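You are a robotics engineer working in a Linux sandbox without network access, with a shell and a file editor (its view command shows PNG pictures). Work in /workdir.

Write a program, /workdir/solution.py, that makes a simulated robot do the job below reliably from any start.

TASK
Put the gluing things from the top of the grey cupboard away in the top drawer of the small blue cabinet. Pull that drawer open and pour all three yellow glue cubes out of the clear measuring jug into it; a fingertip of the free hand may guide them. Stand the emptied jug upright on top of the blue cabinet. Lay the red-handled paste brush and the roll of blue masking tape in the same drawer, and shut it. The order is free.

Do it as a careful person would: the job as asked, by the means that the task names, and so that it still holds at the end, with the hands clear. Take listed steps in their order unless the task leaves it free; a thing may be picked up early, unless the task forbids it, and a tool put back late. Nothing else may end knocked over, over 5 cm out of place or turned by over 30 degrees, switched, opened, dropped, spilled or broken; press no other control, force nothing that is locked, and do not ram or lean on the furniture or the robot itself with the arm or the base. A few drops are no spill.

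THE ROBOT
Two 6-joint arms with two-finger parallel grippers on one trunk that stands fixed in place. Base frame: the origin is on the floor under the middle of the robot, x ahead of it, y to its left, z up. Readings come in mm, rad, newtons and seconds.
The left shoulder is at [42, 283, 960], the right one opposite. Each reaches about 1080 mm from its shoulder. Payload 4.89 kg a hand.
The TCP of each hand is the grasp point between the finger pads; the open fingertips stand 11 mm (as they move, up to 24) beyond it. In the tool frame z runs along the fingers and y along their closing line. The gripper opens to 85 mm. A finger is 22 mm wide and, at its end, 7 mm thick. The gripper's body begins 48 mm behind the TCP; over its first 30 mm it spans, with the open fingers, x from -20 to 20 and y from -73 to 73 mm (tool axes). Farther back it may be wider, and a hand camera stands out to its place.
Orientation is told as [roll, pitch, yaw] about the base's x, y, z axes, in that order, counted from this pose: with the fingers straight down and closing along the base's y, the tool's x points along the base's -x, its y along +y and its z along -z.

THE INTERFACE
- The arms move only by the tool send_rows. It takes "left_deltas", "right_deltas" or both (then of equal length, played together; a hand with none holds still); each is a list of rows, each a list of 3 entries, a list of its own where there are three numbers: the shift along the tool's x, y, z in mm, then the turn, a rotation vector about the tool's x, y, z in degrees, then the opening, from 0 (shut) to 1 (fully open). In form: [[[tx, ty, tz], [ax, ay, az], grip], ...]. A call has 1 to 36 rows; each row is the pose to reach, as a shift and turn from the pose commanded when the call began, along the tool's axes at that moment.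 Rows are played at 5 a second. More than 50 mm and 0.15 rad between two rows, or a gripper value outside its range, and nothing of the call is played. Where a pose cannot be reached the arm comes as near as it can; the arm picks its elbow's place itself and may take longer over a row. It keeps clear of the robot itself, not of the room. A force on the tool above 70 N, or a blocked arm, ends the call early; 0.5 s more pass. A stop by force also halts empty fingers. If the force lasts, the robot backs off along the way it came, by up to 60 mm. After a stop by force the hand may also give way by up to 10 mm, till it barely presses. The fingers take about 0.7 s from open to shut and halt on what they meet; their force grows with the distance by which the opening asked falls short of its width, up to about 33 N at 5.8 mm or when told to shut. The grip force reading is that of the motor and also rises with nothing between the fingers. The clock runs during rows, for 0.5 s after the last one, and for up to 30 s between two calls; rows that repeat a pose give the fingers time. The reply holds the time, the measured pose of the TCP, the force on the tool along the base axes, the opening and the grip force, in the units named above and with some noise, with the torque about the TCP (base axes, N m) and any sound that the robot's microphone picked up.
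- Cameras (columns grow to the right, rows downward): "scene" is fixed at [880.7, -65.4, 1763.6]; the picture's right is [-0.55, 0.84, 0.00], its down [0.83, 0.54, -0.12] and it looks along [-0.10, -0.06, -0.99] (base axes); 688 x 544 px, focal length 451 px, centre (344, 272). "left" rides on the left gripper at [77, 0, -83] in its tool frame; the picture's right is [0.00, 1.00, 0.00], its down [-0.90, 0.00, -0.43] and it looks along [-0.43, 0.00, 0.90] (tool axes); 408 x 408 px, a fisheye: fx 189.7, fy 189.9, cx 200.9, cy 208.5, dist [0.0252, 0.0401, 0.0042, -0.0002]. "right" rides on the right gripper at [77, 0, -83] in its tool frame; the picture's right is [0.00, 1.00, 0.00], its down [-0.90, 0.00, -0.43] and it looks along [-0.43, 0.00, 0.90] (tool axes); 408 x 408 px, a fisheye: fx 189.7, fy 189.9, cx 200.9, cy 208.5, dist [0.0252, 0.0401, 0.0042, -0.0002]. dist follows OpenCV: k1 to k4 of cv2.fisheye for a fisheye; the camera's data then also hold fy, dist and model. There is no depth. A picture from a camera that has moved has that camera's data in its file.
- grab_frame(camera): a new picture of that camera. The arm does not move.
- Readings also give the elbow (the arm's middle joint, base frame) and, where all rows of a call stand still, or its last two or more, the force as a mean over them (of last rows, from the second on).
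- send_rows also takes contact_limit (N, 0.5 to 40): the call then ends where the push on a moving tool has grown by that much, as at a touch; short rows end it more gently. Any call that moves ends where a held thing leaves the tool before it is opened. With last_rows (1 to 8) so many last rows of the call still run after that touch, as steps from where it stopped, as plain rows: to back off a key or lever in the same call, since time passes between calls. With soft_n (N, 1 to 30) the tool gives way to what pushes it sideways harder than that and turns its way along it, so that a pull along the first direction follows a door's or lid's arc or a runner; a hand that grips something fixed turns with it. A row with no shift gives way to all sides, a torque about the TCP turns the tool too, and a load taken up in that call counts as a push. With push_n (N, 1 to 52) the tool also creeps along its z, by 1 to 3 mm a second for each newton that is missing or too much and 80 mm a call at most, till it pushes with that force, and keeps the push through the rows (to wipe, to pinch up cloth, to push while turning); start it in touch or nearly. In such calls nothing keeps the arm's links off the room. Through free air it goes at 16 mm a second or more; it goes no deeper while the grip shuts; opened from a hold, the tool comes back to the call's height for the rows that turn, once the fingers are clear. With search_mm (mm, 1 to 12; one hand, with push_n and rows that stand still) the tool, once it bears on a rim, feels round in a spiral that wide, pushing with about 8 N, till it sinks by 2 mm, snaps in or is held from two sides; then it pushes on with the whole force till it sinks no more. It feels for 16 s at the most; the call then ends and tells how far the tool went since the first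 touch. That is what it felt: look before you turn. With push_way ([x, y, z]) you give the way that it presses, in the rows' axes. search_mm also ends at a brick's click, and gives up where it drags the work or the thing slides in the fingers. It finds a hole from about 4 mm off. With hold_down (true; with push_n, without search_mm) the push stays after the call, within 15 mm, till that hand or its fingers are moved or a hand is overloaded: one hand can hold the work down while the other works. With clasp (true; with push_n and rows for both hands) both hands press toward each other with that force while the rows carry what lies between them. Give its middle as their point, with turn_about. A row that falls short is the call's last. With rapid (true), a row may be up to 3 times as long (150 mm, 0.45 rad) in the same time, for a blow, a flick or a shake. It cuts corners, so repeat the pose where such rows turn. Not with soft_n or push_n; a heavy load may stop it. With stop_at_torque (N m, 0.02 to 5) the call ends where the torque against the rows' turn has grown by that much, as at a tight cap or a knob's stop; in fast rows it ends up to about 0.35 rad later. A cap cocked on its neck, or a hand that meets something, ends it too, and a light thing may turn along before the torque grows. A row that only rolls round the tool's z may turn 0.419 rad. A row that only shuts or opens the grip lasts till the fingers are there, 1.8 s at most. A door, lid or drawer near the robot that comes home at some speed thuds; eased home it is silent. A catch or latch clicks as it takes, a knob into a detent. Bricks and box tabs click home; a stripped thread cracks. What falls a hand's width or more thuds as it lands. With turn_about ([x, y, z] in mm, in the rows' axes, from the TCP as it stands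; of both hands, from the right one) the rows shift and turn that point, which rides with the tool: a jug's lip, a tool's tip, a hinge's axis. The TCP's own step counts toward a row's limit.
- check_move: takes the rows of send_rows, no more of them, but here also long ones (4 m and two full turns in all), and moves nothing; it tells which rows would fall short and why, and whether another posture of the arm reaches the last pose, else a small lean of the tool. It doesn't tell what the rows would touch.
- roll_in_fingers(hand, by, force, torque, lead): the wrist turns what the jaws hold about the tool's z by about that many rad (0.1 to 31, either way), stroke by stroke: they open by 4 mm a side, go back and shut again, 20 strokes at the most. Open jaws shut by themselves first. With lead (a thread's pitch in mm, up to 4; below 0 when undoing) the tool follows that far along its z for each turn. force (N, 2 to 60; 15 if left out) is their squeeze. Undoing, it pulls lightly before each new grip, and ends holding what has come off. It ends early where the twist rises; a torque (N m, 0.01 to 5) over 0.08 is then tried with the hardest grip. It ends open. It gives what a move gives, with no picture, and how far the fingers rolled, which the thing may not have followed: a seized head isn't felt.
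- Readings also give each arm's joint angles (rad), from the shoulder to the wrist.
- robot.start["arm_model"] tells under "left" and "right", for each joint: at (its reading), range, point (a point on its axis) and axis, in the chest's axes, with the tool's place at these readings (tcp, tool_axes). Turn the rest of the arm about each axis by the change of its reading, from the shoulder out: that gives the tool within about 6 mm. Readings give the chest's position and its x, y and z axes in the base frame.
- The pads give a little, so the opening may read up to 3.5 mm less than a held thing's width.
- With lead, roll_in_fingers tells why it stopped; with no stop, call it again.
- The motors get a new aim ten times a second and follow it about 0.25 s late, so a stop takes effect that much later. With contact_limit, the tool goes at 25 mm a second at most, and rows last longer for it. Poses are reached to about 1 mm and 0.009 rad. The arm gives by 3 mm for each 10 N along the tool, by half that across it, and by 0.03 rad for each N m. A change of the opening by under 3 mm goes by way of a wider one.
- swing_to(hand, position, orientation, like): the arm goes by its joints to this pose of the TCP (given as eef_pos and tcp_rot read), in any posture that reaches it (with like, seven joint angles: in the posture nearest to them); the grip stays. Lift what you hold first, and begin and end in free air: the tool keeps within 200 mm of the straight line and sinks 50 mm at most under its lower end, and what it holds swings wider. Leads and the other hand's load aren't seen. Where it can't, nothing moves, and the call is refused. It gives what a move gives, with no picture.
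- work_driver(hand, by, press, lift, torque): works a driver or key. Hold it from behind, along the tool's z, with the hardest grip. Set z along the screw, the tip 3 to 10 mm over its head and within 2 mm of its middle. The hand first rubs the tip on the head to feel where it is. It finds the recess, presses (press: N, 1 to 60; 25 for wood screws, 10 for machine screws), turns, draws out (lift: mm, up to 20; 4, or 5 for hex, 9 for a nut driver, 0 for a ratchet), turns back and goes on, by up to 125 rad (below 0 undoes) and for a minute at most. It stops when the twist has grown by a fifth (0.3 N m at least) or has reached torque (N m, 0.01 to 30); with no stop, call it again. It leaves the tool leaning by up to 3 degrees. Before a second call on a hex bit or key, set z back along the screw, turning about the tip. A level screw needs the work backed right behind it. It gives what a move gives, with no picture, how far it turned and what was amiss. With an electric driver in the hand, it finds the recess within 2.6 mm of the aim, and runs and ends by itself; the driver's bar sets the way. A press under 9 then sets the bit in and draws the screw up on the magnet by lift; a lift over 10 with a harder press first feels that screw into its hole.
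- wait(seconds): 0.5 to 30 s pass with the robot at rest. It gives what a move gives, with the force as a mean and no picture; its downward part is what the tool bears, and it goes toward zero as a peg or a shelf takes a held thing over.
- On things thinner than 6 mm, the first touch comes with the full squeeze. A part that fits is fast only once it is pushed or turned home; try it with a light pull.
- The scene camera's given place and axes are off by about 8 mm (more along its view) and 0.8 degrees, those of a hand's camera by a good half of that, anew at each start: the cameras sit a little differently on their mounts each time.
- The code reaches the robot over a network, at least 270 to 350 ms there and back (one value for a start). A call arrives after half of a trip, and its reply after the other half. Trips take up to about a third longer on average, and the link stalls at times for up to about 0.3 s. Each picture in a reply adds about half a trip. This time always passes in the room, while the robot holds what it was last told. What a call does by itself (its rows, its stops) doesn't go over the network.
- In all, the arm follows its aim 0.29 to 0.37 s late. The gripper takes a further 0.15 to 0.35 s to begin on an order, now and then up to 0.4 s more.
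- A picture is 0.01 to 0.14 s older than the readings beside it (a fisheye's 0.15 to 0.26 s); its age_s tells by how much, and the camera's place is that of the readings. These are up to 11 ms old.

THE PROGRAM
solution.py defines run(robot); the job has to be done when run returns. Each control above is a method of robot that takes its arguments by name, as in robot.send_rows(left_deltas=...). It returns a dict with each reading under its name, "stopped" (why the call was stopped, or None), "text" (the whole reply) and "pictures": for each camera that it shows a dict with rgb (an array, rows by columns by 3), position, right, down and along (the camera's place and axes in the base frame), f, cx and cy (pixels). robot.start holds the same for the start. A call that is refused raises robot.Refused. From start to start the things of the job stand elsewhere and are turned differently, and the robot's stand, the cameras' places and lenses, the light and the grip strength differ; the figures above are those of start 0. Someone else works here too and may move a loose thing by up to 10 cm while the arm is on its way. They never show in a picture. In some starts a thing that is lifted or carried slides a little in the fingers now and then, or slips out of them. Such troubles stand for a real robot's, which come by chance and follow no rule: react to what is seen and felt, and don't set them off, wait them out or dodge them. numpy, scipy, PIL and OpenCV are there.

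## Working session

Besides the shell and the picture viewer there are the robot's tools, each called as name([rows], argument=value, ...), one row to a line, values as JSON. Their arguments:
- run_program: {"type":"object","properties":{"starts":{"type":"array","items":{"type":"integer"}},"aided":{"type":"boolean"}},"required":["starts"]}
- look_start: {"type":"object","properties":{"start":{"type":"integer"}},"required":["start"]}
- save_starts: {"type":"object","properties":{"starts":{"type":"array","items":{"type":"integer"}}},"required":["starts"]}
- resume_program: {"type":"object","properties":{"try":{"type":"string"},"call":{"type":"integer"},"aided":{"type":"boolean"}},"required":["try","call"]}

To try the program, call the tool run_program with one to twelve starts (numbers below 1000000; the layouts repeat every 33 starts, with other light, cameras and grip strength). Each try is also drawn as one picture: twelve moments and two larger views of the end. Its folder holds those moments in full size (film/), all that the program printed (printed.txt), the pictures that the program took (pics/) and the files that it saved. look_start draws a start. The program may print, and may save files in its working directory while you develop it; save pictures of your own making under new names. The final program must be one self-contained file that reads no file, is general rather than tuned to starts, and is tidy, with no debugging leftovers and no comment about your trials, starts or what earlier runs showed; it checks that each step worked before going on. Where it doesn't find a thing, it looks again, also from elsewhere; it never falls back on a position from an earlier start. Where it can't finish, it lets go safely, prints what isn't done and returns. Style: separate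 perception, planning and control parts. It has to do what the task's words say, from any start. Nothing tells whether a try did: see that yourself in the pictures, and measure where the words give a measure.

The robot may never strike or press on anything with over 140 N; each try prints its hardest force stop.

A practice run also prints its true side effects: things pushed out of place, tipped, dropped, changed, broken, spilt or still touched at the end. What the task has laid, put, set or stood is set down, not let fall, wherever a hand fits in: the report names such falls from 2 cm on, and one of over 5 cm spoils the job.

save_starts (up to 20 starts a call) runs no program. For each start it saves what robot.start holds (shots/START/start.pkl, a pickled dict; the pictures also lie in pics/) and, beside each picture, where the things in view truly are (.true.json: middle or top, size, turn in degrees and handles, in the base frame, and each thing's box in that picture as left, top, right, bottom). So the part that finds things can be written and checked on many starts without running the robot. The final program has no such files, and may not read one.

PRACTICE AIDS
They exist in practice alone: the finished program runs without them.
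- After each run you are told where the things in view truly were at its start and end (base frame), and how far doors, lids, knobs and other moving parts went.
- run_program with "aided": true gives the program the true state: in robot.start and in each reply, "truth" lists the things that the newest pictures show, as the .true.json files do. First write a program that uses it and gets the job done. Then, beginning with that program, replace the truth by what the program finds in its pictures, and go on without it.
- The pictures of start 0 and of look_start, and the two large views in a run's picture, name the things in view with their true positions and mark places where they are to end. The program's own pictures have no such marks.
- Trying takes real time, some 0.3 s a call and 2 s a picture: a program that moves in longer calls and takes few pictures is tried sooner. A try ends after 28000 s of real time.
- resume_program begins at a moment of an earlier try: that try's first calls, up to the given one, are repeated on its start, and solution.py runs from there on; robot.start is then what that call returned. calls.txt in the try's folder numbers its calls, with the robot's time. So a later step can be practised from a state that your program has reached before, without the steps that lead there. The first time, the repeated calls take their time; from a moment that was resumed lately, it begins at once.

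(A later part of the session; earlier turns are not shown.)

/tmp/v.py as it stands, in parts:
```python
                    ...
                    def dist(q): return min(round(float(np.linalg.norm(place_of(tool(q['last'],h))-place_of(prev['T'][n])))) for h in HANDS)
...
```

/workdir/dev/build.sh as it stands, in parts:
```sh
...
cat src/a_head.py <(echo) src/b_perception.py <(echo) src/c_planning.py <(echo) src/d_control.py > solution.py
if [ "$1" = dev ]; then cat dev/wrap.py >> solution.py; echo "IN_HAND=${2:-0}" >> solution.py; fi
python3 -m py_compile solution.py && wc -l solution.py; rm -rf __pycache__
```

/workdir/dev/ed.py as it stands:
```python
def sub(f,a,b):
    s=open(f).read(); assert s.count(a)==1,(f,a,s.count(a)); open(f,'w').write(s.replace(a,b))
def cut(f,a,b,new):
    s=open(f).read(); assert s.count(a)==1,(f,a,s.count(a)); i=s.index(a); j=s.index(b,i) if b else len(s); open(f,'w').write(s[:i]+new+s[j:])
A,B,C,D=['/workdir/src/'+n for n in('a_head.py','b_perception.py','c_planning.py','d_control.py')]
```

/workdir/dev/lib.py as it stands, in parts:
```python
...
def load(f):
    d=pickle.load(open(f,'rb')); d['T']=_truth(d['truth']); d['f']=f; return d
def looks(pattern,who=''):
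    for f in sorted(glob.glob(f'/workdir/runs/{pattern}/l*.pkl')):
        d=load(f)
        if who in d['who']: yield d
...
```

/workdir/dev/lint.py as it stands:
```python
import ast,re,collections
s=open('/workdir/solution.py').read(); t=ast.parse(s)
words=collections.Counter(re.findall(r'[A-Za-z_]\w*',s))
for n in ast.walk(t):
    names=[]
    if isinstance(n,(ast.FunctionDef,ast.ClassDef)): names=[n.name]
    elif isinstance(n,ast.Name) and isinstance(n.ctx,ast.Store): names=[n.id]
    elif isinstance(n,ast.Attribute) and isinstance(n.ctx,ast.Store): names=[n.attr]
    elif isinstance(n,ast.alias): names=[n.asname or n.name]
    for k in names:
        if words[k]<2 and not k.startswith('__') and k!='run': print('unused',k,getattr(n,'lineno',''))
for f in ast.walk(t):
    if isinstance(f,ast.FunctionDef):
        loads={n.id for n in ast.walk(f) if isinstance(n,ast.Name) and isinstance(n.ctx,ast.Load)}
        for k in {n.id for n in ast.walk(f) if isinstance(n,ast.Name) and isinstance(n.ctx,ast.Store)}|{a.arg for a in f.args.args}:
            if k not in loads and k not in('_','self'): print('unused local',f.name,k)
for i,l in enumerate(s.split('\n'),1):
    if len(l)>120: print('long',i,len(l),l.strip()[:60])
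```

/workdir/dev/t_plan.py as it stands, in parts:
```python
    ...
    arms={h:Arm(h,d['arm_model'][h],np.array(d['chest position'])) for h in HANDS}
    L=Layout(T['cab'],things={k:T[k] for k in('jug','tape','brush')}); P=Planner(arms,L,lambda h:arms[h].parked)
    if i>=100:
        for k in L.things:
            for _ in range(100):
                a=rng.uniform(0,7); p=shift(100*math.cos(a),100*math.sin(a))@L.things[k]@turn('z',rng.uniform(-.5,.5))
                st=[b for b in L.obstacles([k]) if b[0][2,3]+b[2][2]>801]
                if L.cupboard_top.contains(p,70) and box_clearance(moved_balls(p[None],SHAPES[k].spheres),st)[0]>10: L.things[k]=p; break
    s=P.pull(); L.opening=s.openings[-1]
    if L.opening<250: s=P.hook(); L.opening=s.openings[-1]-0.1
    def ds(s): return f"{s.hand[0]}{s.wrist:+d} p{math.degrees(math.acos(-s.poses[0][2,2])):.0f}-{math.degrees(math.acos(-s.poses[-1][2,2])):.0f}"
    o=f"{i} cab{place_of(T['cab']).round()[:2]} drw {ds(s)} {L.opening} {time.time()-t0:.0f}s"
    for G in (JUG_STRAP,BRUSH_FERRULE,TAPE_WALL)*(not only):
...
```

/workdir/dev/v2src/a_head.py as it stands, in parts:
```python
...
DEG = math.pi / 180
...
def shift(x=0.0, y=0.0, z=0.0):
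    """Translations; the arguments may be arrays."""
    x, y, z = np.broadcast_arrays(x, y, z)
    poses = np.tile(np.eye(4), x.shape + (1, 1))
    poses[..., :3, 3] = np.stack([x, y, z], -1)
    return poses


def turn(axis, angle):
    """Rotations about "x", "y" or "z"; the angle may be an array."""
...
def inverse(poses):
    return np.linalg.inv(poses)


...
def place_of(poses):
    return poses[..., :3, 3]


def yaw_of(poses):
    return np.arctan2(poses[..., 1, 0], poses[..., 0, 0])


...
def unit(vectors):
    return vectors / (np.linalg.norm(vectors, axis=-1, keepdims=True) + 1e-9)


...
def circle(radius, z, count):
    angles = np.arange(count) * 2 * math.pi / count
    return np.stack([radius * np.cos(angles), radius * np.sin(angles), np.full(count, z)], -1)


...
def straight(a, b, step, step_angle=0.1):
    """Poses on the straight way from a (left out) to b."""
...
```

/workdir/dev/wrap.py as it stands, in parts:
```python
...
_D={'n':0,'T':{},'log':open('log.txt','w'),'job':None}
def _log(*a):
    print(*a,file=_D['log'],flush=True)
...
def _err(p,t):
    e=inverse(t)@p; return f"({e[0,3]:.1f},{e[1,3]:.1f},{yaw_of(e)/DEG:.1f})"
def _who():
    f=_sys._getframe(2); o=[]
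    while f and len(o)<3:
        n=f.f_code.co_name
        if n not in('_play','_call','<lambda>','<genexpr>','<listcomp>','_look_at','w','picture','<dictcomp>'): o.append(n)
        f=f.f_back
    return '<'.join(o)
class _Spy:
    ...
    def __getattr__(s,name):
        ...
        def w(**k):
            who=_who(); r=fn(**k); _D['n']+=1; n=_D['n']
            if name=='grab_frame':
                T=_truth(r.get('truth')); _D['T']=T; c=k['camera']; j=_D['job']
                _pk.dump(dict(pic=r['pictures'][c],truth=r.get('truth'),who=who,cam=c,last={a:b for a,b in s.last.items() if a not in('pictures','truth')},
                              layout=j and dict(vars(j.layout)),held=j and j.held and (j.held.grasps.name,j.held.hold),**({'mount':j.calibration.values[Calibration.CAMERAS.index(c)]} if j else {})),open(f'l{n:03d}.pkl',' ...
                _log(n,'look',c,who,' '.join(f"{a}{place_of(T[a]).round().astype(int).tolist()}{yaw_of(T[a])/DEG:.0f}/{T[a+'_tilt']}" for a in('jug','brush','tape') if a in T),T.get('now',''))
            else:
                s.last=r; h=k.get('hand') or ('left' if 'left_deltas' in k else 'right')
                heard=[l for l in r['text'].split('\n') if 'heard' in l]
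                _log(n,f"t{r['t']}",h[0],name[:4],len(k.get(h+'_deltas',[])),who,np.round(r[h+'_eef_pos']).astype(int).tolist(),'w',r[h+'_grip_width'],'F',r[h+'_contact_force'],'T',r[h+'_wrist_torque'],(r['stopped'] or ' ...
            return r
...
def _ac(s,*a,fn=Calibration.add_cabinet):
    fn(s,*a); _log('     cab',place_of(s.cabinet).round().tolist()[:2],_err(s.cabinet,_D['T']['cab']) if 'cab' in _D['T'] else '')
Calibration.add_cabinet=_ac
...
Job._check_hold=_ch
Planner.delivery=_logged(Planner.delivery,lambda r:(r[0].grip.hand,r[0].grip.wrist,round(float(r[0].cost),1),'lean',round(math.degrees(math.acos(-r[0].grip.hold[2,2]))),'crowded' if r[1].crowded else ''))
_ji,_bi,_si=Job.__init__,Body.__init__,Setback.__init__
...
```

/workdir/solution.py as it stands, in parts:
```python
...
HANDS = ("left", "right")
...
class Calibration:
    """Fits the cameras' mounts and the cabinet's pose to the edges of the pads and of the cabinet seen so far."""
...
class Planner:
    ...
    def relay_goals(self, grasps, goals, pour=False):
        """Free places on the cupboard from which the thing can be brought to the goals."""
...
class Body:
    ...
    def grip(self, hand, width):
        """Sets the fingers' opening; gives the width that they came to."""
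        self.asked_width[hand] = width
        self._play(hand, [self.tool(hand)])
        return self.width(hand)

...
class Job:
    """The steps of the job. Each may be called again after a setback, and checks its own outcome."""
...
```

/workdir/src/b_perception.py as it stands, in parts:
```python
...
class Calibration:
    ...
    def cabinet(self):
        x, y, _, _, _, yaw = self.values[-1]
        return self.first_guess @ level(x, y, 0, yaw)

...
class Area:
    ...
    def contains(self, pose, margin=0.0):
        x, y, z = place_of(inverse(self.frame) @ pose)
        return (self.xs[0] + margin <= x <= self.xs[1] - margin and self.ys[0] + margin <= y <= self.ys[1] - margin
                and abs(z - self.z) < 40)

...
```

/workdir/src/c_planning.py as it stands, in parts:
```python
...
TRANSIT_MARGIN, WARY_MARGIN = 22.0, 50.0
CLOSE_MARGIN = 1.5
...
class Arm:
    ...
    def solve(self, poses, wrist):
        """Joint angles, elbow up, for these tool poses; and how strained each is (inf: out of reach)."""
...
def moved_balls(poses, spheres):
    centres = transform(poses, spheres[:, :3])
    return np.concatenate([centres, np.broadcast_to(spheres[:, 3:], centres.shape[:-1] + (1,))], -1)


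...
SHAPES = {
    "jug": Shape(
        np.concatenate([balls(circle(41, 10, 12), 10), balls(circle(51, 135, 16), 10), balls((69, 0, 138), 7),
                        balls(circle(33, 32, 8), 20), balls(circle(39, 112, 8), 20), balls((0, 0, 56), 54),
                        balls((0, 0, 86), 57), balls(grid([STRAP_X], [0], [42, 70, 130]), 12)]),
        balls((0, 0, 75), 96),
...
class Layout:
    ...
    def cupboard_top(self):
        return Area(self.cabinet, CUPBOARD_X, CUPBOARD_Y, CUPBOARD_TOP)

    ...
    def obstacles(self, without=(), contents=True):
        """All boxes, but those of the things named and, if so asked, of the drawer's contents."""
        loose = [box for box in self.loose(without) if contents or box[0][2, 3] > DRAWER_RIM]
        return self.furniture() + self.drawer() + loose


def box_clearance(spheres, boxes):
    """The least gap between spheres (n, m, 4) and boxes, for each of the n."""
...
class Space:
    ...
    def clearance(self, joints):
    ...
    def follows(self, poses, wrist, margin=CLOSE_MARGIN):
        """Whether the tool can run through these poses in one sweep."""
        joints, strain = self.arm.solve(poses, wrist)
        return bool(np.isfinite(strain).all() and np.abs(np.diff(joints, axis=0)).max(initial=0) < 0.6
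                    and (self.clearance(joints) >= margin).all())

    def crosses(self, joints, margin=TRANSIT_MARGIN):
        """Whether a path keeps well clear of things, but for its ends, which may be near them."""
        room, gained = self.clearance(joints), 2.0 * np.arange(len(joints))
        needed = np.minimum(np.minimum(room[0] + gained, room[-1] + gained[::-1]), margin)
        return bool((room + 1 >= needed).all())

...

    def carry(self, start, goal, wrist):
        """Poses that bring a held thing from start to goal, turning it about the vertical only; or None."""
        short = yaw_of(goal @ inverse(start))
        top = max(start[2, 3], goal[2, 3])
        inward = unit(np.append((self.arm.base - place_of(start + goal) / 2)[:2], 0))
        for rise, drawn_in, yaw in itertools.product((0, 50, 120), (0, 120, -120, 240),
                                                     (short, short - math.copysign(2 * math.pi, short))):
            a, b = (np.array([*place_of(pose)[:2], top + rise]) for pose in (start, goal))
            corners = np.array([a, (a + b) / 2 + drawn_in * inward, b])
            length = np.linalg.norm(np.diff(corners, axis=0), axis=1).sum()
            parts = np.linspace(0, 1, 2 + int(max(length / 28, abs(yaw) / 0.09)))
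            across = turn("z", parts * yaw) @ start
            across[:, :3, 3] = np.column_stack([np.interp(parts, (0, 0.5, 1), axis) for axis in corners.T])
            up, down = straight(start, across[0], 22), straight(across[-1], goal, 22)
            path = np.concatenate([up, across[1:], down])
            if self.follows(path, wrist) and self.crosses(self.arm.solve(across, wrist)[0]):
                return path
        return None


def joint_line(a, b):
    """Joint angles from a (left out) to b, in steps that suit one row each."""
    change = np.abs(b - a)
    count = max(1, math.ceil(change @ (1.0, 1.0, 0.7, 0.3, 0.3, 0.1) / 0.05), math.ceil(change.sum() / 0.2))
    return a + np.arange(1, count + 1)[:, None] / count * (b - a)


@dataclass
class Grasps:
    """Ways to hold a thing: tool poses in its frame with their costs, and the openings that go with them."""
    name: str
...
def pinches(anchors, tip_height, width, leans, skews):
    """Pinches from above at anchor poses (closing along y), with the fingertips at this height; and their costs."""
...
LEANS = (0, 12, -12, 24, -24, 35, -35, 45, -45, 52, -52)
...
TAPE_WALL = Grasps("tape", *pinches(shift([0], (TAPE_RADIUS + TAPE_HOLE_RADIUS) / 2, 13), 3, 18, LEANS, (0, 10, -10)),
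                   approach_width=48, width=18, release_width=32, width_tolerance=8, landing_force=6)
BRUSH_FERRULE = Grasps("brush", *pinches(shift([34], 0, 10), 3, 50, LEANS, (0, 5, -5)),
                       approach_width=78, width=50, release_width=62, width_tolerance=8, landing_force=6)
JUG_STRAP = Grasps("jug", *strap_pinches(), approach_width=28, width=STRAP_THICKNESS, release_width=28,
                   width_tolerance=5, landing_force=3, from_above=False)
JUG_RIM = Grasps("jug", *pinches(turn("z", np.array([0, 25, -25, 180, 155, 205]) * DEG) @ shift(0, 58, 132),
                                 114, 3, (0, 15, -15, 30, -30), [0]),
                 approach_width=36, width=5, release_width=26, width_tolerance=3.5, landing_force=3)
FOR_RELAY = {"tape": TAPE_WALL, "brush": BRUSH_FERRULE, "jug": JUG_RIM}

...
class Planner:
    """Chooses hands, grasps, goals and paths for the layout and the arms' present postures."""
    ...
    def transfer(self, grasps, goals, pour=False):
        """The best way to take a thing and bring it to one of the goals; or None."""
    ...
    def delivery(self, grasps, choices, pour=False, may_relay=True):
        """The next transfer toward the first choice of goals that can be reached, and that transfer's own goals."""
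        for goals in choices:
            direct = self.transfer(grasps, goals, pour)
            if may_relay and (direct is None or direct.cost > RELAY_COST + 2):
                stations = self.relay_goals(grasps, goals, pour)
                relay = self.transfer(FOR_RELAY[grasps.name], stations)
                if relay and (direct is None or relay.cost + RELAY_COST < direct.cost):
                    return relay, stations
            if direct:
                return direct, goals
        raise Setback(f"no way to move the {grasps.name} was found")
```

View /workdir/dev/m.png

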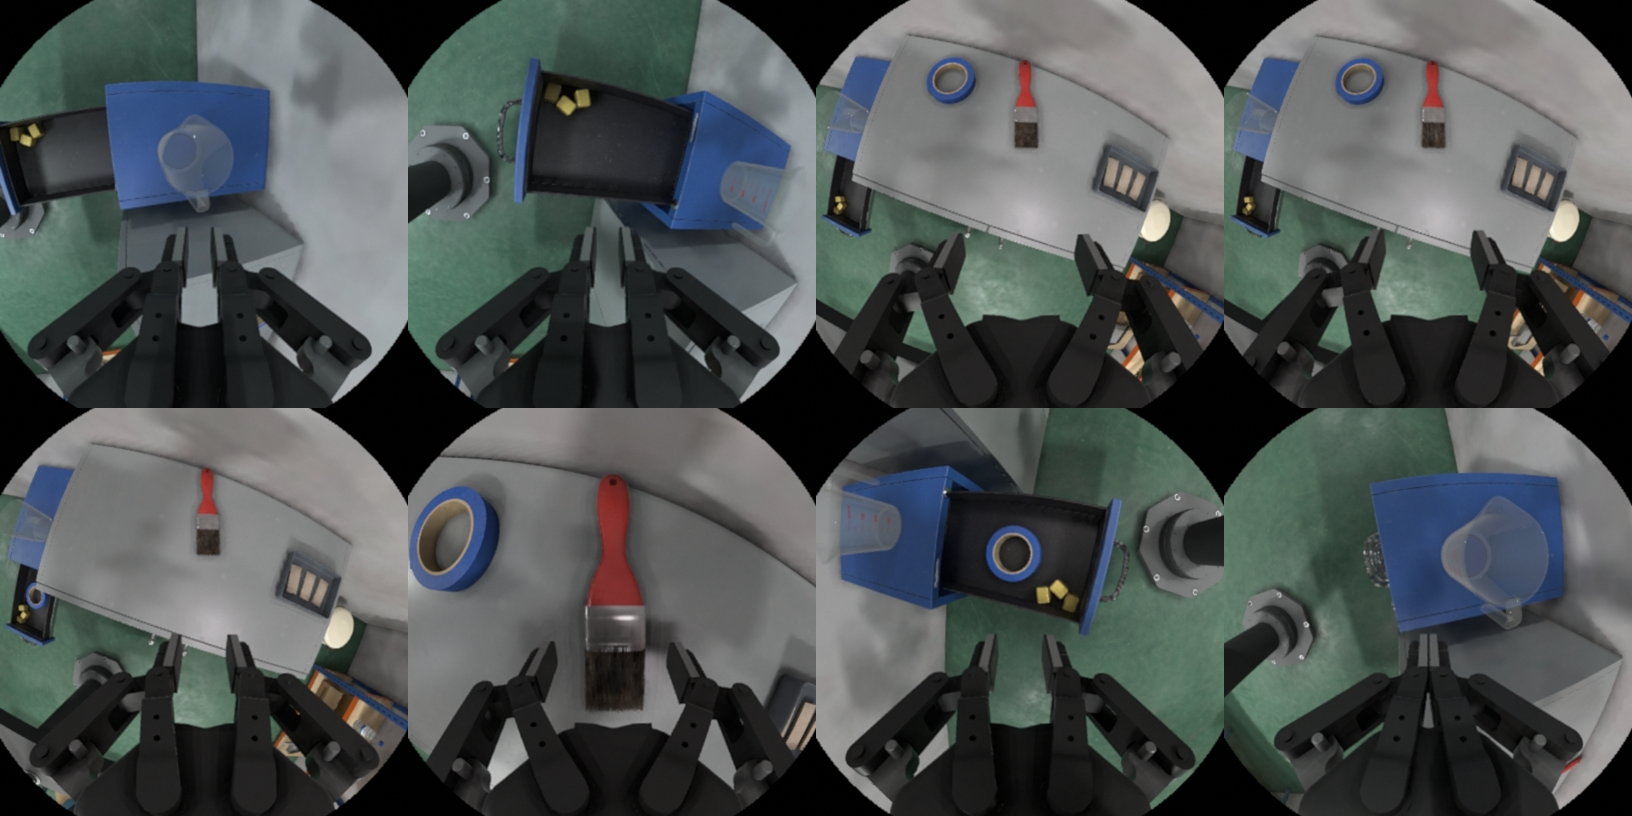

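```bash
cd /workdir; python3 - <<'E'
exec(open('dev/ed.py').read())
cut(C,'    def carry(self, start, goal, wrist):','def joint_line','''    def carry(self, start, goal, wrist):
        """Poses that bring a held thing from start to goal, turning it about the vertical only; or None."""
        leeway = min(CLOSE_MARGIN, self.clearance(self.arm.solve(start[None], wrist)[0])[0] - 1)
        start, short = self._step_clear(start, wrist), yaw_of(goal @ inverse(start))
        top = max(start[2, 3], goal[2, 3])
        inward = unit(np.append((self.arm.base - place_of(start + goal) / 2)[:2], 0))
        for rise, drawn_in, yaw in itertools.product((0, 50, 120), (0, 120, -120, 240),
                                                     (short, short - math.copysign(2 * math.pi, short))):
            a, b = (np.array([*place_of(pose)[:2], top + rise]) for pose in (start, goal))
            corners = np.array([a, (a + b) / 2 + drawn_in * inward, b])
            length = np.linalg.norm(np.diff(corners, axis=0), axis=1).sum()
            parts = np.linspace(0, 1, 2 + int(max(length / 28, abs(yaw) / 0.09)))
            across = turn("z", parts * yaw) @ start
            across[:, :3, 3] = np.column_stack([np.interp(parts, (0, 0.5, 1), axis) for axis in corners.T])
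            up, down = straight(start, across[0], 22), straight(across[-1], goal, 22)
            path = np.concatenate([[start], up, across[1:], down])
            if (self.follows(path, wrist, leeway) and self.follows(down, wrist)
                    and self.crosses(self.arm.solve(across, wrist)[0])):
                return path
        return None

    def _step_clear(self, start, wrist):
        """The pose itself if there is room round it, else the one a short level step away that has the most."""
        poses = np.concatenate([[start], shift(*circle(20, 0, 12).T) @ start])
        joints, strain = self.arm.solve(poses, wrist)
        room = np.minimum(self.clearance(joints), TRANSIT_MARGIN / 2)
        return poses[np.argmax(np.where(np.isfinite(strain), room, -np.inf))]


''')
E
python3 dev/t_362.py | grep -v picks; sed -n '26,60p' dev/t_plan.py; python3 - <<'E'
import json
for t in json.load(open('/workdir/shots/0/pics/000_scene.true.json'))['things']: print({k:v for k,v in t.items() if k!='box'})
E
```

```text
301.0 3 [(array([-429.,   69.,  516.]), (np.float64(31.25), np.float64(46.25), 32.0))] [892.91 206.96 620.  ]
102_right {'jug': (array([893., 207., 620.]), 0), 'brush': (array([1040., -379.,  800.]), -158), 'tape': (array([1035., -197.,  800.]), 0)} 1
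 goals 819 ('right', 1, 1.1, 'lean', 24) stations 358 ('right', 1, 1.2, 'lean', 24)
 goals 1496 ('right', 1, 1.1, 'lean', 24) stations 358 ('right', 1, 1.2, 'lean', 24)
119_right {'jug': (array([893., 207., 620.]), 0), 'brush': (array([1040., -377.,  800.]), -159), 'tape': (array([1035., -197.,  800.]), 0)} 1
 goals 819 ('right', 1, 1.1, 'lean', 24) stations 358 ('right', 1, 1.2, 'lean', 24)
 goals 1496 ('right', 1, 1.1, 'lean', 24) stations 358 ('right', 1, 1.2, 'lean', 24)
151_right {'jug': (array([893., 207., 620.]), 0), 'brush': (array([1041., -377.,  800.]), -160), 'tape': (array([1035., -197.,  800.]), 0)} 1
 goals 819 ('right', 1, 1.1, 'lean', 24) stations 358 ('right', 1, 1.2, 'lean', 24)
 goals 1496 ('right', 1, 1.1, 'lean', 24) stations 358 ('right', 1, 1.2, 'lean', 24)
    for G in (JUG_STRAP,BRUSH_FERRULE,TAPE_WALL)*(not only):
        name=G.name; L.jug_turn_known=True; t0=time.time(); o+=f" | {name}{place_of(L.things[name])[:2].round().astype(int).tolist()}"
        for leg in range(3):
            ch=[P.cabinet_goals()] if name=='jug' else [P.drawer_goals(name,c) for c in (False,True)]
            try: t,goals=P.delivery(G,ch,name=='jug',leg<2)
            except Setback as x: o+=' NONE'; break
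            final=any(goals is c for c in ch); g=t.grip; start=shift(0,0,LIFT)@t.thing@g.hold
            o+=f" {g.hand[0]}{g.wrist:+d} c{t.cost:.1f} l{math.degrees(math.acos(-g.hold[2,2])):.0f}"
            if final and name=='jug':
                pc,spot,path=P.pouring(g,start); SP=spot; start=path[-1]; f=L.drawer_floor; e=inverse(L.cabinet)@spot; o+=f" pour[{pc:.1f}]({e[0,3]:.0f},{e[1,3]:.0f},{yaw_of(e)/DEG:.0f})"
            _,goal,path=P.placement(g,start,goals); L.things[name]=goal; e=inverse(L.cabinet)@goal
            o+=f" ({e[0,3]:.0f},{e[1,3]:.0f},{yaw_of(e)/DEG:.0f})"+(' CROWDED' if goals.crowded else '')
            if final and name=='jug':
                for k in range(3):
                    c=(inverse(L.cabinet)@spot@shift(rng.uniform(60,140),(k-1)*36))[:2,3]
                    L.cubes.append((L.cabinet@shift(np.clip(c[0],f.xs[0]+18,f.xs[1]),np.clip(c[1],-82,82),DRAWER_FLOOR),(-19,-19,0),(19,19,32)))
            if final: break
            o+=' >'
        o+=f" {time.time()-t0:.0f}s"

    if not only: pickle.dump((L.cabinet,L.opening,dict(L.things),SP),open(f'/tmp/plan{i}.pk','wb'))
    if only: L.things={'jug':L.cabinet@shift(0,0,620)}
    try: o+=' | push '+ds(P.push())
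    except Setback: o+=' | push NONE'
    print(o,flush=True)
{'name': 'top drawer', 'centre': [813.0, 220.0, 537.0], 'handles': [[655.0, 220.0, 552.0]], 'moves': 'slides', 'axis': [-1.0, 0.0, 0.0], 'now': 0.0, 'shut_open': [0.0, 315.0]}
{'name': 'measuring jug', 'centre': [854.0, -165.0, 872.0], 'size': [173.0, 120.0, 145.0], 'yaw': -90.0, 'tilt': 0, 'foot_top_z': [800.0, 945.0], 'handles': [[854.0, -245.0, 880.0]]}
{'name': 'jelly glue cube', 'centre': [842.0, -130.0, 816.0], 'size': [32.0, 32.0, 24.0], 'yaw': 90.0, 'tilt': 0, 'foot_top_z': [804.0, 828.0]}
{'name': 'jelly glue cube', 'centre': [842.0, -170.0, 816.0], 'size': [32.0, 32.0, 24.0], 'yaw': 90.0, 'tilt': 0, 'foot_top_z': [804.0, 828.0]}
{'name': 'jelly glue cube', 'centre': [878.0, -150.0, 816.0], 'size': [32.0, 32.0, 24.0], 'yaw': 90.0, 'tilt': 0, 'foot_top_z': [804.0, 828.0]}
{'name': 'drawer cabinet top', 'top': [895.0, 220.0, 620.0], 'size': [256.0, 376.0], 'yaw': -90.0}
{'name': 'paste brush', 'centre': [860.0, -438.0, 808.0], 'size': [220.0, 51.0, 17.0], 'yaw': -167.0, 'tilt': 0, 'foot_top_z': [800.0, 817.0], 'handles': [[923.0, -423.0, 808.0]]}
{'name': 'masking tape', 'centre': [1019.0, -277.0, 812.0], 'size': [112.0, 112.0, 25.0], 'yaw': 149.0, 'tilt': 0, 'foot_top_z': [800.0, 825.0]}
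```

```bash
cd /workdir; python3 - <<'E'
exec(open('/workdir/dev/lib.py').read().split("if __name__")[0])
import __main__
for r in ('013_start9','013_start0','013_start2','013_start4','013_start7','013_start10','013_start11'):
    d=list(looks(r))[-1]; L=d['layout']
    print(r,[(place_of(inverse(L['cabinet'])@b[0]).round().tolist(),round(yaw_of(inverse(L['cabinet'])@b[0])/DEG),np.round(b[2]).tolist()) for b in L['clutter']])
E
grep -h "look" runs/01[0-3]*/log.txt | head -0; python3 - <<'E'
import re,glob,math
# disturbances seen so far
for f in sorted(glob.glob('/workdir/runs/01[0-3]*/log.txt')):
    last={}; prev=''
    for l in open(f):
        if ' look ' in l:
            for n,x,y,z,a in re.findall(r'(jug|brush|tape)\[(-?\d+), (-?\d+), (\d+)\](-?\d+)',l):
                p=(int(x),int(y),int(z),int(a))
                if n in last and last[n][2]==800==p[2] and 20<math.dist(p[:2],last[n][:2])<110 and '_track' in l: print(f[14:26],n,last[n],'->',(p[0]-last[n][0],p[1]-last[n][1],p[3]-last[n][3]))
                last[n]=p
E
```

```text
013_start9 [([67.0, -852.0, 800.0], 90, [92.0, 64.0, 50.0])]
013_start0 [([101.0, -913.0, 800.0], 1, [66.0, 97.0, 50.0])]
013_start2 [([68.0, -943.0, 800.0], 90, [71.0, 64.0, 50.0])]
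013_start4 [([115.0, -912.0, 800.0], 90, [95.0, 66.0, 50.0])]
013_start7 [([123.0, -911.0, 800.0], 1, [64.0, 97.0, 50.0])]
013_start10 [([63.0, -876.0, 800.0], 89, [87.0, 64.0, 50.0])]
013_start11 [([125.0, -915.0, 800.0], 90, [96.0, 64.0, 50.0])]
012_start16/ tape (1037, -341, 800, 44) -> (-67, -11, -1)
012_start31/ brush (257, -789, 800, 113) -> (-16, -77, 7)
013_start0/l brush (860, -438, 800, -167) -> (-65, 71, -11)
013_start14/ brush (868, -615, 800, -4) -> (76, -14, 1)
013_start2/l tape (1078, -237, 800, 23) -> (-34, 43, 0)
013_start4/l tape (1019, -446, 800, 43) -> (-49, 78, 1)
013_start9/l brush (428, -1033, 800, -28) -> (-48, 84, -1)
```

```bash
cd /workdir; python3 - <<'E'
s=open('dev/t_plan.py').read()
s=s.replace("P=Planner(arms,L,lambda h:arms[h].parked)\n","P=Planner(arms,L,lambda h:arms[h].parked)\n    L.clutter=[(L.cabinet@shift(105,-915,800),(-66,-97,0),(66,97,50))]; L.jug_turn_known=True\n",1)
s=s.replace("""    if i>=100:
        for k in L.things:
            for _ in range(100):
                a=rng.uniform(0,7); p=shift(100*math.cos(a),100*math.sin(a))@L.things[k]@turn('z',rng.uniform(-.5,.5))
                st=[b for b in L.obstacles([k]) if b[0][2,3]+b[2][2]>801]
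                if L.cupboard_top.contains(p,70) and box_clearance(moved_balls(p[None],SHAPES[k].spheres),st)[0]>10: L.things[k]=p; break
""","""    if i>=100:
        k=('jug','brush','tape')[(i//100+i%100)%3]; opts=[]
        for _ in range(60):
            a=rng.uniform(0,7); r=rng.uniform(50,100); p=shift(r*math.cos(a),r*math.sin(a))@L.things[k]@turn('z',rng.uniform(-.25,.25))
            st=[b for b in L.obstacles([k]) if b[0][2,3]+b[2][2]>801]; room=box_clearance(moved_balls(p[None],SHAPES[k].spheres),st)[0]
            if L.cupboard_top.contains(p,55) and room>-2: opts.append((room if i//300%2==0 else -np.hypot(*place_of(p)[:2]),len(opts),p,room))
        _,_,L.things[k],room=min(opts); tag=f'{k}~{room:.0f} '
    else: tag=''
""")
s=s.replace('o=f"{i} cab','o=f"{i} {tag}cab')
open('dev/t_plan.py','w').write(s)
E
export OMP_NUM_THREADS=1; (python3 dev/t_plan.py $(seq 100 132) $(seq 200 232) $(seq 600 632) > dev/p1.txt 2>&1 &  python3 dev/t_plan.py $(seq 300 332) $(seq 400 432) $(seq 500 532) > dev/p2.txt 2>&1; wait); grep -c . dev/p1.txt dev/p2.txt; grep -E "NONE|Error" dev/p1.txt dev/p2.txt | cut -c1-260
```

```text
Still running in the background as job /tmp/bash_jobs.1000/f28152f9142b (pid 7347).
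```

```bash
cd /workdir; cat /tmp/bash_jobs.1000/f28152f9142b/stdout; grep -h -c CROWDED dev/p1.txt dev/p2.txt
```

```text
dev/p1.txt:99
dev/p2.txt:99
dev/p1.txt:109 brush~-2 cab[ 824. -513.] drw r-1 p35-35 300.0 1s | jug[553, -678] r+1 c1.4 l0 (-8,-338,-105) > r-1 c1.3 l87 pour[1.0](-292,44,-60) (-0,0,-72) 6s | brush[432, -946] NONE 1s | tape[471, -873] r+1 c0.1 l0 (-394,-23,36) 1s | push r+1 p35-35
dev/p1.txt:115 brush~-1 cab[1045.  370.] drw l+1 p35-22 300.0 1s | jug[970, 38] l+1 c3.4 l68 pour[2.1](-386,0,15) (0,0,48) 2s | brush[1063, -287] NONE 3s | tape[1098, -208] r+1 c2.8 l52 (-140,-298,60) > l+1 c0.8 l12 (-409,15,162) 2s | push l+1 p22-35
dev/p1.txt:211 brush~6 cab[895. 270.] drw l-1 p35-22 300.0 1s | jug[879, -100] r-1 c2.3 l78 pour[0.3](-367,22,150) (-50,-21,96) 1s | brush[955, -501] NONE 1s | tape[1024, -211] r+1 c1.0 l24 (-284,23,36) 0s | push l-1 p22-35
dev/p1.txt:214 brush~-1 cab[895. 120.] drw l-1 p35-22 300.0 1s | jug[757, -248] r-1 c1.1 l87 pour[0.2](-386,0,135) (0,21,84) 1s | brush[914, -570] NONE 1s | tape[964, -481] r+1 c0.4 l0 (-300,-15,90) 0s | push l-1 p22-35
dev/p1.txt:215 tape~0 cab[1045.  370.] drw l+1 p35-22 300.0 1s | jug[970, 38] l+1 c3.4 l68 pour[2.1](-386,0,15) (0,0,48) 2s | brush[1041, -350] NONE 3s | tape[1030, -268] r+1 c2.0 l35 (-386,-15,108) 1s | push l+1 p22-35
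dev/p1.txt:615 jug~34 cab[1045.  370.] drw l+1 p35-22 300.0 1s | jug[1035, -27] NONE 2s | brush[1041, -350] r+1 c3.3 l35 (-140,-418,105) > l+1 c1.1 l24 (-355,-8,144) 2s | tape[1098, -208] r+1 c3.8 l52 (-140,-498,105) > l+1 c2.0 l35 (-269,30,90) 2s | push l+1 p
dev/p1.txt:619 brush~2 cab[845. -30.] drw r-1 p35-10 300.0 2s | jug[821, -398] r-1 c1.8 l87 pour[1.4](-367,22,150) (0,0,72) 1s | brush[828, -923] NONE 2s | tape[972, -504] r+1 c0.6 l12 (-331,0,54) 0s | push r-1 p10-35
dev/p1.txt:629 tape~2 cab[895. 170.] drw l-1 p35-22 300.0 1s | jug[820, -156] r-1 c1.0 l78 pour[0.3](-367,22,150) (0,0,96) 1s | brush[802, -403] NONE 1s | tape[885, -416] r+1 c0.1 l0 (-323,-15,36) 0s | push l-1 p22-35
dev/p2.txt:304 brush~3 cab[895. 120.] drw l-1 p35-22 300.0 1s | jug[868, -250] r-1 c0.9 l87 pour[0.2](-386,0,135) (0,21,84) 1s | brush[982, -665] NONE 1s | tape[1019, -446] r+1 c1.0 l24 (-316,-15,36) 0s | push l-1 p22-35
dev/p2.txt:315 jug~94 cab[1045.  370.] drw l+1 p35-22 300.0 1s | jug[1067, 49] NONE 1s | brush[1041, -350] r+1 c3.3 l35 (-140,-418,105) > l+1 c1.1 l24 (-355,-8,144) 3s | tape[1098, -208] r+1 c3.1 l52 (-140,-298,60) > l+1 c1.2 l12 (-269,30,90) 2s | push l+1 p22
dev/p2.txt:316 brush~13 cab[995. 320.] drw l-1 p35-22 300.0 1s | jug[920, 18] l-1 c1.6 l87 pour[0.7](-292,-22,75) (0,0,72) 2s | brush[940, -354] NONE 2s | tape[1037, -341] r+1 c1.0 l24 (-401,-23,18) 0s | push l+1 p22-35
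dev/p2.txt:415 brush~17 cab[1045.  370.] drw l+1 p35-22 300.0 1s | jug[970, 38] l+1 c3.4 l68 pour[2.1](-386,0,15) (0,0,48) 1s | brush[1118, -396] NONE 1s | tape[1098, -208] r+1 c3.8 l35 (-386,-15,108) 1s | push l+1 p22-35
dev/p2.txt:514 brush~7 cab[895. 120.] drw l-1 p35-22 300.0 1s | jug[757, -248] r-1 c1.1 l87 pour[0.2](-386,0,135) (0,21,84) 1s | brush[935, -666] NONE 2s | tape[964, -481] r+1 c0.4 l0 (-323,15,90) 0s | push l-1 p22-35
dev/p2.txt:515 tape~12 cab[1045.  370.] drw l+1 p35-22 300.0 1s | jug[970, 38] l+1 c3.4 l68 pour[2.1](-386,0,15) (0,0,48) 2s | brush[1041, -350] r+1 c8.6 l45 (-140,-378,105) > l+1 c5.5 l24 (-370,-15,144) CROWDED 3s | tape[1185, -250] NONE 0s | push l+1 p22-35
dev/p2.txt:523 brush~5 cab[895. 220.] drw l-1 p35-22 300.0 1s | jug[772, -150] r-1 c1.4 l78 pour[0.3](-367,22,150) (-25,-21,96) 2s | brush[938, -567] NONE 1s | tape[910, -287] r+1 c0.2 l0 (-316,23,54) 0s | push l-1 p22-35
dev/p2.txt:532 brush~-1 cab[945. 220.] drw l-1 p35-22 300.0 1s | jug[835, -150] r-1 c2.3 l78 pour[0.2](-386,0,135) (-50,-21,96) 1s | brush[1034, -547] NONE 2s | tape[1035, -198] r+1 c1.4 l35 (-277,23,54) 0s | push r+1 p22-35
5
5
```

```bash
cd /workdir; python3 - <<'E'
exec(open('dev/ed.py').read())
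sub(C,'''JUG_STRAP = Grasps(''','''BRUSH_WAIST = Grasps("brush", *pinches(shift([-38], 0, 10), 3, 21, LEANS, (0, 5, -5)),
                     approach_width=44, width=21, release_width=36, width_tolerance=6, landing_force=6)
JUG_STRAP = Grasps(''')
sub(C,'''FOR_RELAY = {"tape": TAPE_WALL, "brush": BRUSH_FERRULE, "jug": JUG_RIM}''','''FOR_RELAY = {"tape": [TAPE_WALL], "brush": [BRUSH_FERRULE, BRUSH_WAIST], "jug": [JUG_RIM]}''')
sub(C,'''                relay = self.transfer(FOR_RELAY[grasps.name], stations)
''','''                relay = next(filter(None, (self.transfer(way, stations) for way in FOR_RELAY[grasps.name])), None)
''')
E
export OMP_NUM_THREADS=1; (python3 dev/t_plan.py 109 115 211 214 215 619 629 > dev/p3.txt 2>&1 &  python3 dev/t_plan.py 304 316 415 514 523 532 > dev/p4.txt 2>&1; wait); cat dev/p3.txt dev/p4.txt | sed 's/cab.*| brush/ brush/' | cut -c1-200
```

```text
109 brush~-2  brush[432, -946] r+1 c0.1 l0 (-52,-338,30) > r+1 c0.1 l0 (-316,0,36) 3s | tape[471, -873] r+1 c0.8 l0 (-409,30,-54) 1s | push r+1 p35-35
115 brush~-1  brush[1063, -287] r+1 c6.8 l45 (-140,-378,105) > l+1 c3.7 l24 (-347,-38,162) 3s | tape[1098, -208] r+1 c6.3 l35 (-362,-38,90) CROWDED 2s | push l+1 p22-35
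211 brush~6  brush[955, -501] r+1 c1.2 l24 (-96,-298,-150) > r+1 c0.2 l0 (-355,8,-144) 2s | tape[1024, -211] r+1 c1.6 l24 (-269,-30,0) 0s | push l-1 p22-35
214 brush~-1  brush[914, -570] r+1 c0.3 l0 (-52,-458,0) > r+1 c0.4 l0 (-347,-30,162) 2s | tape[964, -481] r+1 c0.7 l0 (-269,30,90) 0s | push l-1 p22-35
215 tape~0  brush[1041, -350] r+1 c6.9 l45 (-140,-378,105) > l+1 c3.8 l24 (-347,-38,162) 3s | tape[1030, -268] r+1 c4.5 l35 (-362,-38,90) CROWDED 1s | push l+1 p22-35
619 brush~2  brush[828, -923] r+1 c0.8 l12 (37,-538,-75) > r+1 c0.3 l0 (-355,8,-144) 3s | tape[972, -504] r+1 c1.2 l12 (-269,-30,90) 0s | push r-1 p10-35
629 tape~2  brush[802, -403] r+1 c0.3 l0 (-140,-458,-90) > r+1 c0.2 l0 (-355,8,-144) 3s | tape[885, -416] r+1 c0.8 l0 (-269,-30,90) 1s | push l-1 p22-35
304 brush~3  brush[982, -665] r+1 c1.8 l45 (-52,-378,0) > r+1 c0.2 l0 (-316,0,-36) 2s | tape[1019, -446] r+1 c1.6 l24 (-409,-30,0) 0s | push l-1 p22-35
316 brush~13  brush[940, -354] r+1 c1.8 l12 (-140,-378,105) > l+1 c0.8 l12 (-331,-38,12) 3s | tape[1037, -341] r+1 c1.6 l24 (-401,30,126) 0s | push l+1 p22-35
415 brush~17  brush[1118, -396] r+1 c6.7 l45 (-140,-378,105) > l+1 c3.6 l24 (-355,-8,144) 2s | tape[1098, -208] r+1 c6.1 l36 (-347,-30,90) CROWDED 2s | push l+1 p22-35
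514 brush~7  brush[935, -666] r+1 c0.9 l12 (-96,-538,30) > r+1 c0.5 l0 (-355,8,-144) 2s | tape[964, -481] r+1 c0.9 l0 (-269,-30,90) 0s | push l-1 p22-35
523 brush~5  brush[938, -567] r+1 c0.7 l0 (-52,-618,-15) > r+1 c0.7 l0 (-370,0,42) 2s | tape[910, -287] r+1 c0.8 l0 (-269,-30,90) 0s | push l-1 p22-35
532 brush~-1  brush[1034, -547] r+1 c2.3 l35 (-52,-378,-150) > r+1 c0.2 l0 (-355,8,-144) 2s | tape[1035, -198] r+1 c2.0 l35 (-269,-30,90) 0s | push r+1 p22-35
```

```bash
cd /workdir; cat dev/build.sh; python3 - <<'E'
s=open('dev/wrap.py').read()
s=s.replace("j.calibration.values[Calibration.CAMERAS.index(c)]} if j else {}","j.calibration.values[HANDS.index(c)]} if j else {}")
s=s.replace("""    fn(s,*a); _log('     cab',place_of(s.cabinet).round().tolist()[:2],_err(s.cabinet,_D['T']['cab']) if 'cab' in _D['T'] else '')""",
"""    r=fn(s,*a); _log('     cab',round(r,2),place_of(s.cabinet).round().tolist()[:2],_err(s.cabinet,_D['T']['cab']) if 'cab' in _D['T'] else ''); return r""")
s=s.replace("'_look_at','w'","'_look_at','_picture_of','w'")
s=s.replace("(r[0].grip.hand,r[0].grip.wrist,","(r[0].grip.hand,r[0].grip.wrist,r[0].grip.grasps.width,")
open('dev/wrap.py','w').write(s)
E
dev/build.sh final; python3 dev/lint.py; dev/build.sh dev 1; cat >> solution.py <<'E'
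_W={'n':0}
def _forced(s,grasps,choices,pour=False,may_relay=True,fn=Planner.delivery):
    if grasps is BRUSH_FERRULE and _W['n']==0:
        _W['n']=1; st=s.relay_goals(grasps,choices[0]); t=s.transfer(BRUSH_WAIST,st); _log('   forced waist',t and round(math.degrees(math.acos(-t.grip.hold[2,2]))))
        if t: return t,st
    return fn(s,grasps,choices,pour,may_relay)
Planner.delivery=_forced
def _j2(s,*a,fn=Job.__init__):
    fn(s,*a); s.body.bumped=bool(s.layout.cabinet[1,3]<-300)
Job.__init__=_j2
E
```

```text
#!/bin/bash
# build.sh final | build.sh dev "'jug',"
cd /workdir
cat src/a_head.py <(echo) src/b_perception.py <(echo) src/c_planning.py <(echo) src/d_control.py > solution.py
if [ "$1" = dev ]; then cat dev/wrap.py >> solution.py; echo "IN_HAND=${2:-0}" >> solution.py; fi
python3 -m py_compile solution.py && wc -l solution.py; rm -rf __pycache__
1960 solution.py
2040 solution.py
```

run_program(starts=[335,355,362], aided=true)

```text
start 335: the program ran to its end; ended at 540 s after 159 calls; force stops 0; side effects: none; picture: runs/019_start335/film.png
truly, at the start (base frame, mm): top drawer middle [713.0, 120.0, 537.0], slid to 0.0 (shut 0.0, open 315.0); measuring jug middle [720.0, -317.0, 872.0], turned -90.0 degrees; jelly glue cube middle [708.0, -282.0, 816.0], turned 90.0 degrees; jelly glue cube middle [708.0, -322.0, 816.0], turned 90.0 degrees; jelly glue cube middle [744.0, -302.0, 816.0], turned 90.0 degrees; drawer cabinet top top [795.0, 120.0, 620.0], turned -90.0 degrees; paste brush middle [677.0, -625.0, 808.0], turned 49.0 degrees; masking tape middle [882.0, -452.0, 812.0], turned -97.0 degrees
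truly, at the end (base frame, mm): top drawer middle [713.0, 120.0, 537.0], slid to -0.0 (shut 0.0, open 315.0); measuring jug middle [770.0, 137.0, 692.0], turned -102.0 degrees
truly, parts that move: top drawer slides from 0 (shut) to 315 (open) mm: 0 at the start, 0 to 306.1 on the way, -0 at the end; second drawer slides from 0 (shut) to 315 (open) mm: 0 at the start, 0 to 0 on the way, 0 at the end; third drawer slides from 0 (shut) to 315 (open) mm: 0 at the start, 0 to 0 on the way, 0 at the end; fourth drawer slides from 0 (shut) to 315 (open) mm: 0 at the start, 0 to 0 on the way, 0 at the end; left low cupboard door turns from 0 (shut) to 108 (open) degrees: 0 at the start, 0 to 0 on the way, 0 at the end; fifth drawer slides from 0 (shut) to 315 (open) mm: 0 at the start, 0 to 0 on the way, 0 at the end; right low cupboard door turns from 0 (shut) to 108 (open) degrees: 0 at the start, 0 to 0 on the way, 0 at the end
The job is done.

start 355: the program ran to its end; ended at 821 s after 143 calls; force stops 0; side effects: none; picture: runs/019_start355/film.png
truly, at the start (base frame, mm): top drawer middle [765.0, -454.0, 537.0], slid to 0.0 (shut 0.0, open 315.0); measuring jug middle [527.0, -760.0, 872.0], turned -135.0 degrees; jelly glue cube middle [543.0, -727.0, 816.0], turned 45.0 degrees; jelly glue cube middle [515.0, -755.0, 816.0], turned 45.0 degrees; jelly glue cube middle [554.0, -767.0, 816.0], turned 45.0 degrees; drawer cabinet top top [824.0, -513.0, 620.0], turned -135.0 degrees; paste brush middle [370.0, -825.0, 808.0], turned -29.0 degrees; masking tape middle [471.0, -1039.0, 812.0], turned -101.0 degrees
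truly, at the end (base frame, mm): top drawer middle [765.0, -454.0, 537.0], slid to -0.0 (shut 0.0, open 315.0); measuring jug middle [814.0, -520.0, 692.0], turned -128.0 degrees; jelly glue cube middle [783.0, -409.0, 527.0], turned 164.0 degrees; jelly glue cube middle [710.0, -389.0, 531.0], turned 45.0 degrees; jelly glue cube middle [763.0, -366.0, 531.0], turned 111.0 degrees; drawer cabinet top top [824.0, -513.0, 620.0], turned -135.0 degrees
truly, parts that move: top drawer slides from 0 (shut) to 315 (open) mm: 0 at the start, 0 to 300.2 on the way, -0 at the end; second drawer slides from 0 (shut) to 315 (open) mm: 0 at the start, 0 to 0 on the way, 0 at the end; third drawer slides from 0 (shut) to 315 (open) mm: 0 at the start, 0 to 0 on the way, 0 at the end; fourth drawer slides from 0 (shut) to 315 (open) mm: 0 at the start, 0 to 0 on the way, 0 at the end; left low cupboard door turns from 0 (shut) to 108 (open) degrees: 0 at the start, 0 to 0 on the way, 0 at the end; fifth drawer slides from 0 (shut) to 315 (open) mm: 0 at the start, 0 to 0 on the way, 0 at the end
The job is done.

start 362: the program ran to its end; ended at 477 s after 146 calls; force stops 0; side effects: none; picture: runs/019_start362/film.png
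truly, at the start (base frame, mm): top drawer middle [863.0, 220.0, 537.0], slid to 0.0 (shut 0.0, open 315.0); measuring jug middle [835.0, -165.0, 872.0], turned -90.0 degrees; jelly glue cube middle [823.0, -130.0, 816.0], turned 90.0 degrees; jelly glue cube middle [823.0, -170.0, 816.0], turned 90.0 degrees; jelly glue cube middle [859.0, -150.0, 816.0], turned 90.0 degrees; drawer cabinet top top [945.0, 220.0, 620.0], turned -90.0 degrees; paste brush middle [1011.0, -462.0, 808.0], turned -153.0 degrees; masking tape middle [1035.0, -198.0, 812.0], turned -130.0 degrees
truly, at the end (base frame, mm): top drawer middle [863.0, 220.0, 537.0], slid to -0.0 (shut 0.0, open 315.0); measuring jug middle [895.0, 186.0, 692.0], turned -84.0 degrees; jelly glue cube middle [830.0, 239.0, 531.0], turned 175.0 degrees; jelly glue cube middle [787.0, 298.0, 535.0], turned -97.0 degrees; jelly glue cube middle [839.0, 273.0, 531.0], turned 165.0 degrees; drawer cabinet top top [945.0, 220.0, 620.0], turned -90.0 degrees
truly, parts that move: top drawer slides from 0 (shut) to 315 (open) mm: 0 at the start, 0 to 298.3 on the way, -0 at the end; second drawer slides from 0 (shut) to 315 (open) mm: 0 at the start, 0 to 0 on the way, 0 at the end; third drawer slides from 0 (shut) to 315 (open) mm: 0 at the start, 0 to 0 on the way, 0 at the end; fourth drawer slides from 0 (shut) to 315 (open) mm: 0 at the start, 0 to 0 on the way, 0 at the end; left low cupboard door turns from 0 (shut) to 108 (open) degrees: 0 at the start, 0 to 0 on the way, 0 at the end; fifth drawer slides from 0 (shut) to 315 (open) mm: 0 at the start, 0 to 0 on the way, 0 at the end
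The job is done.
```

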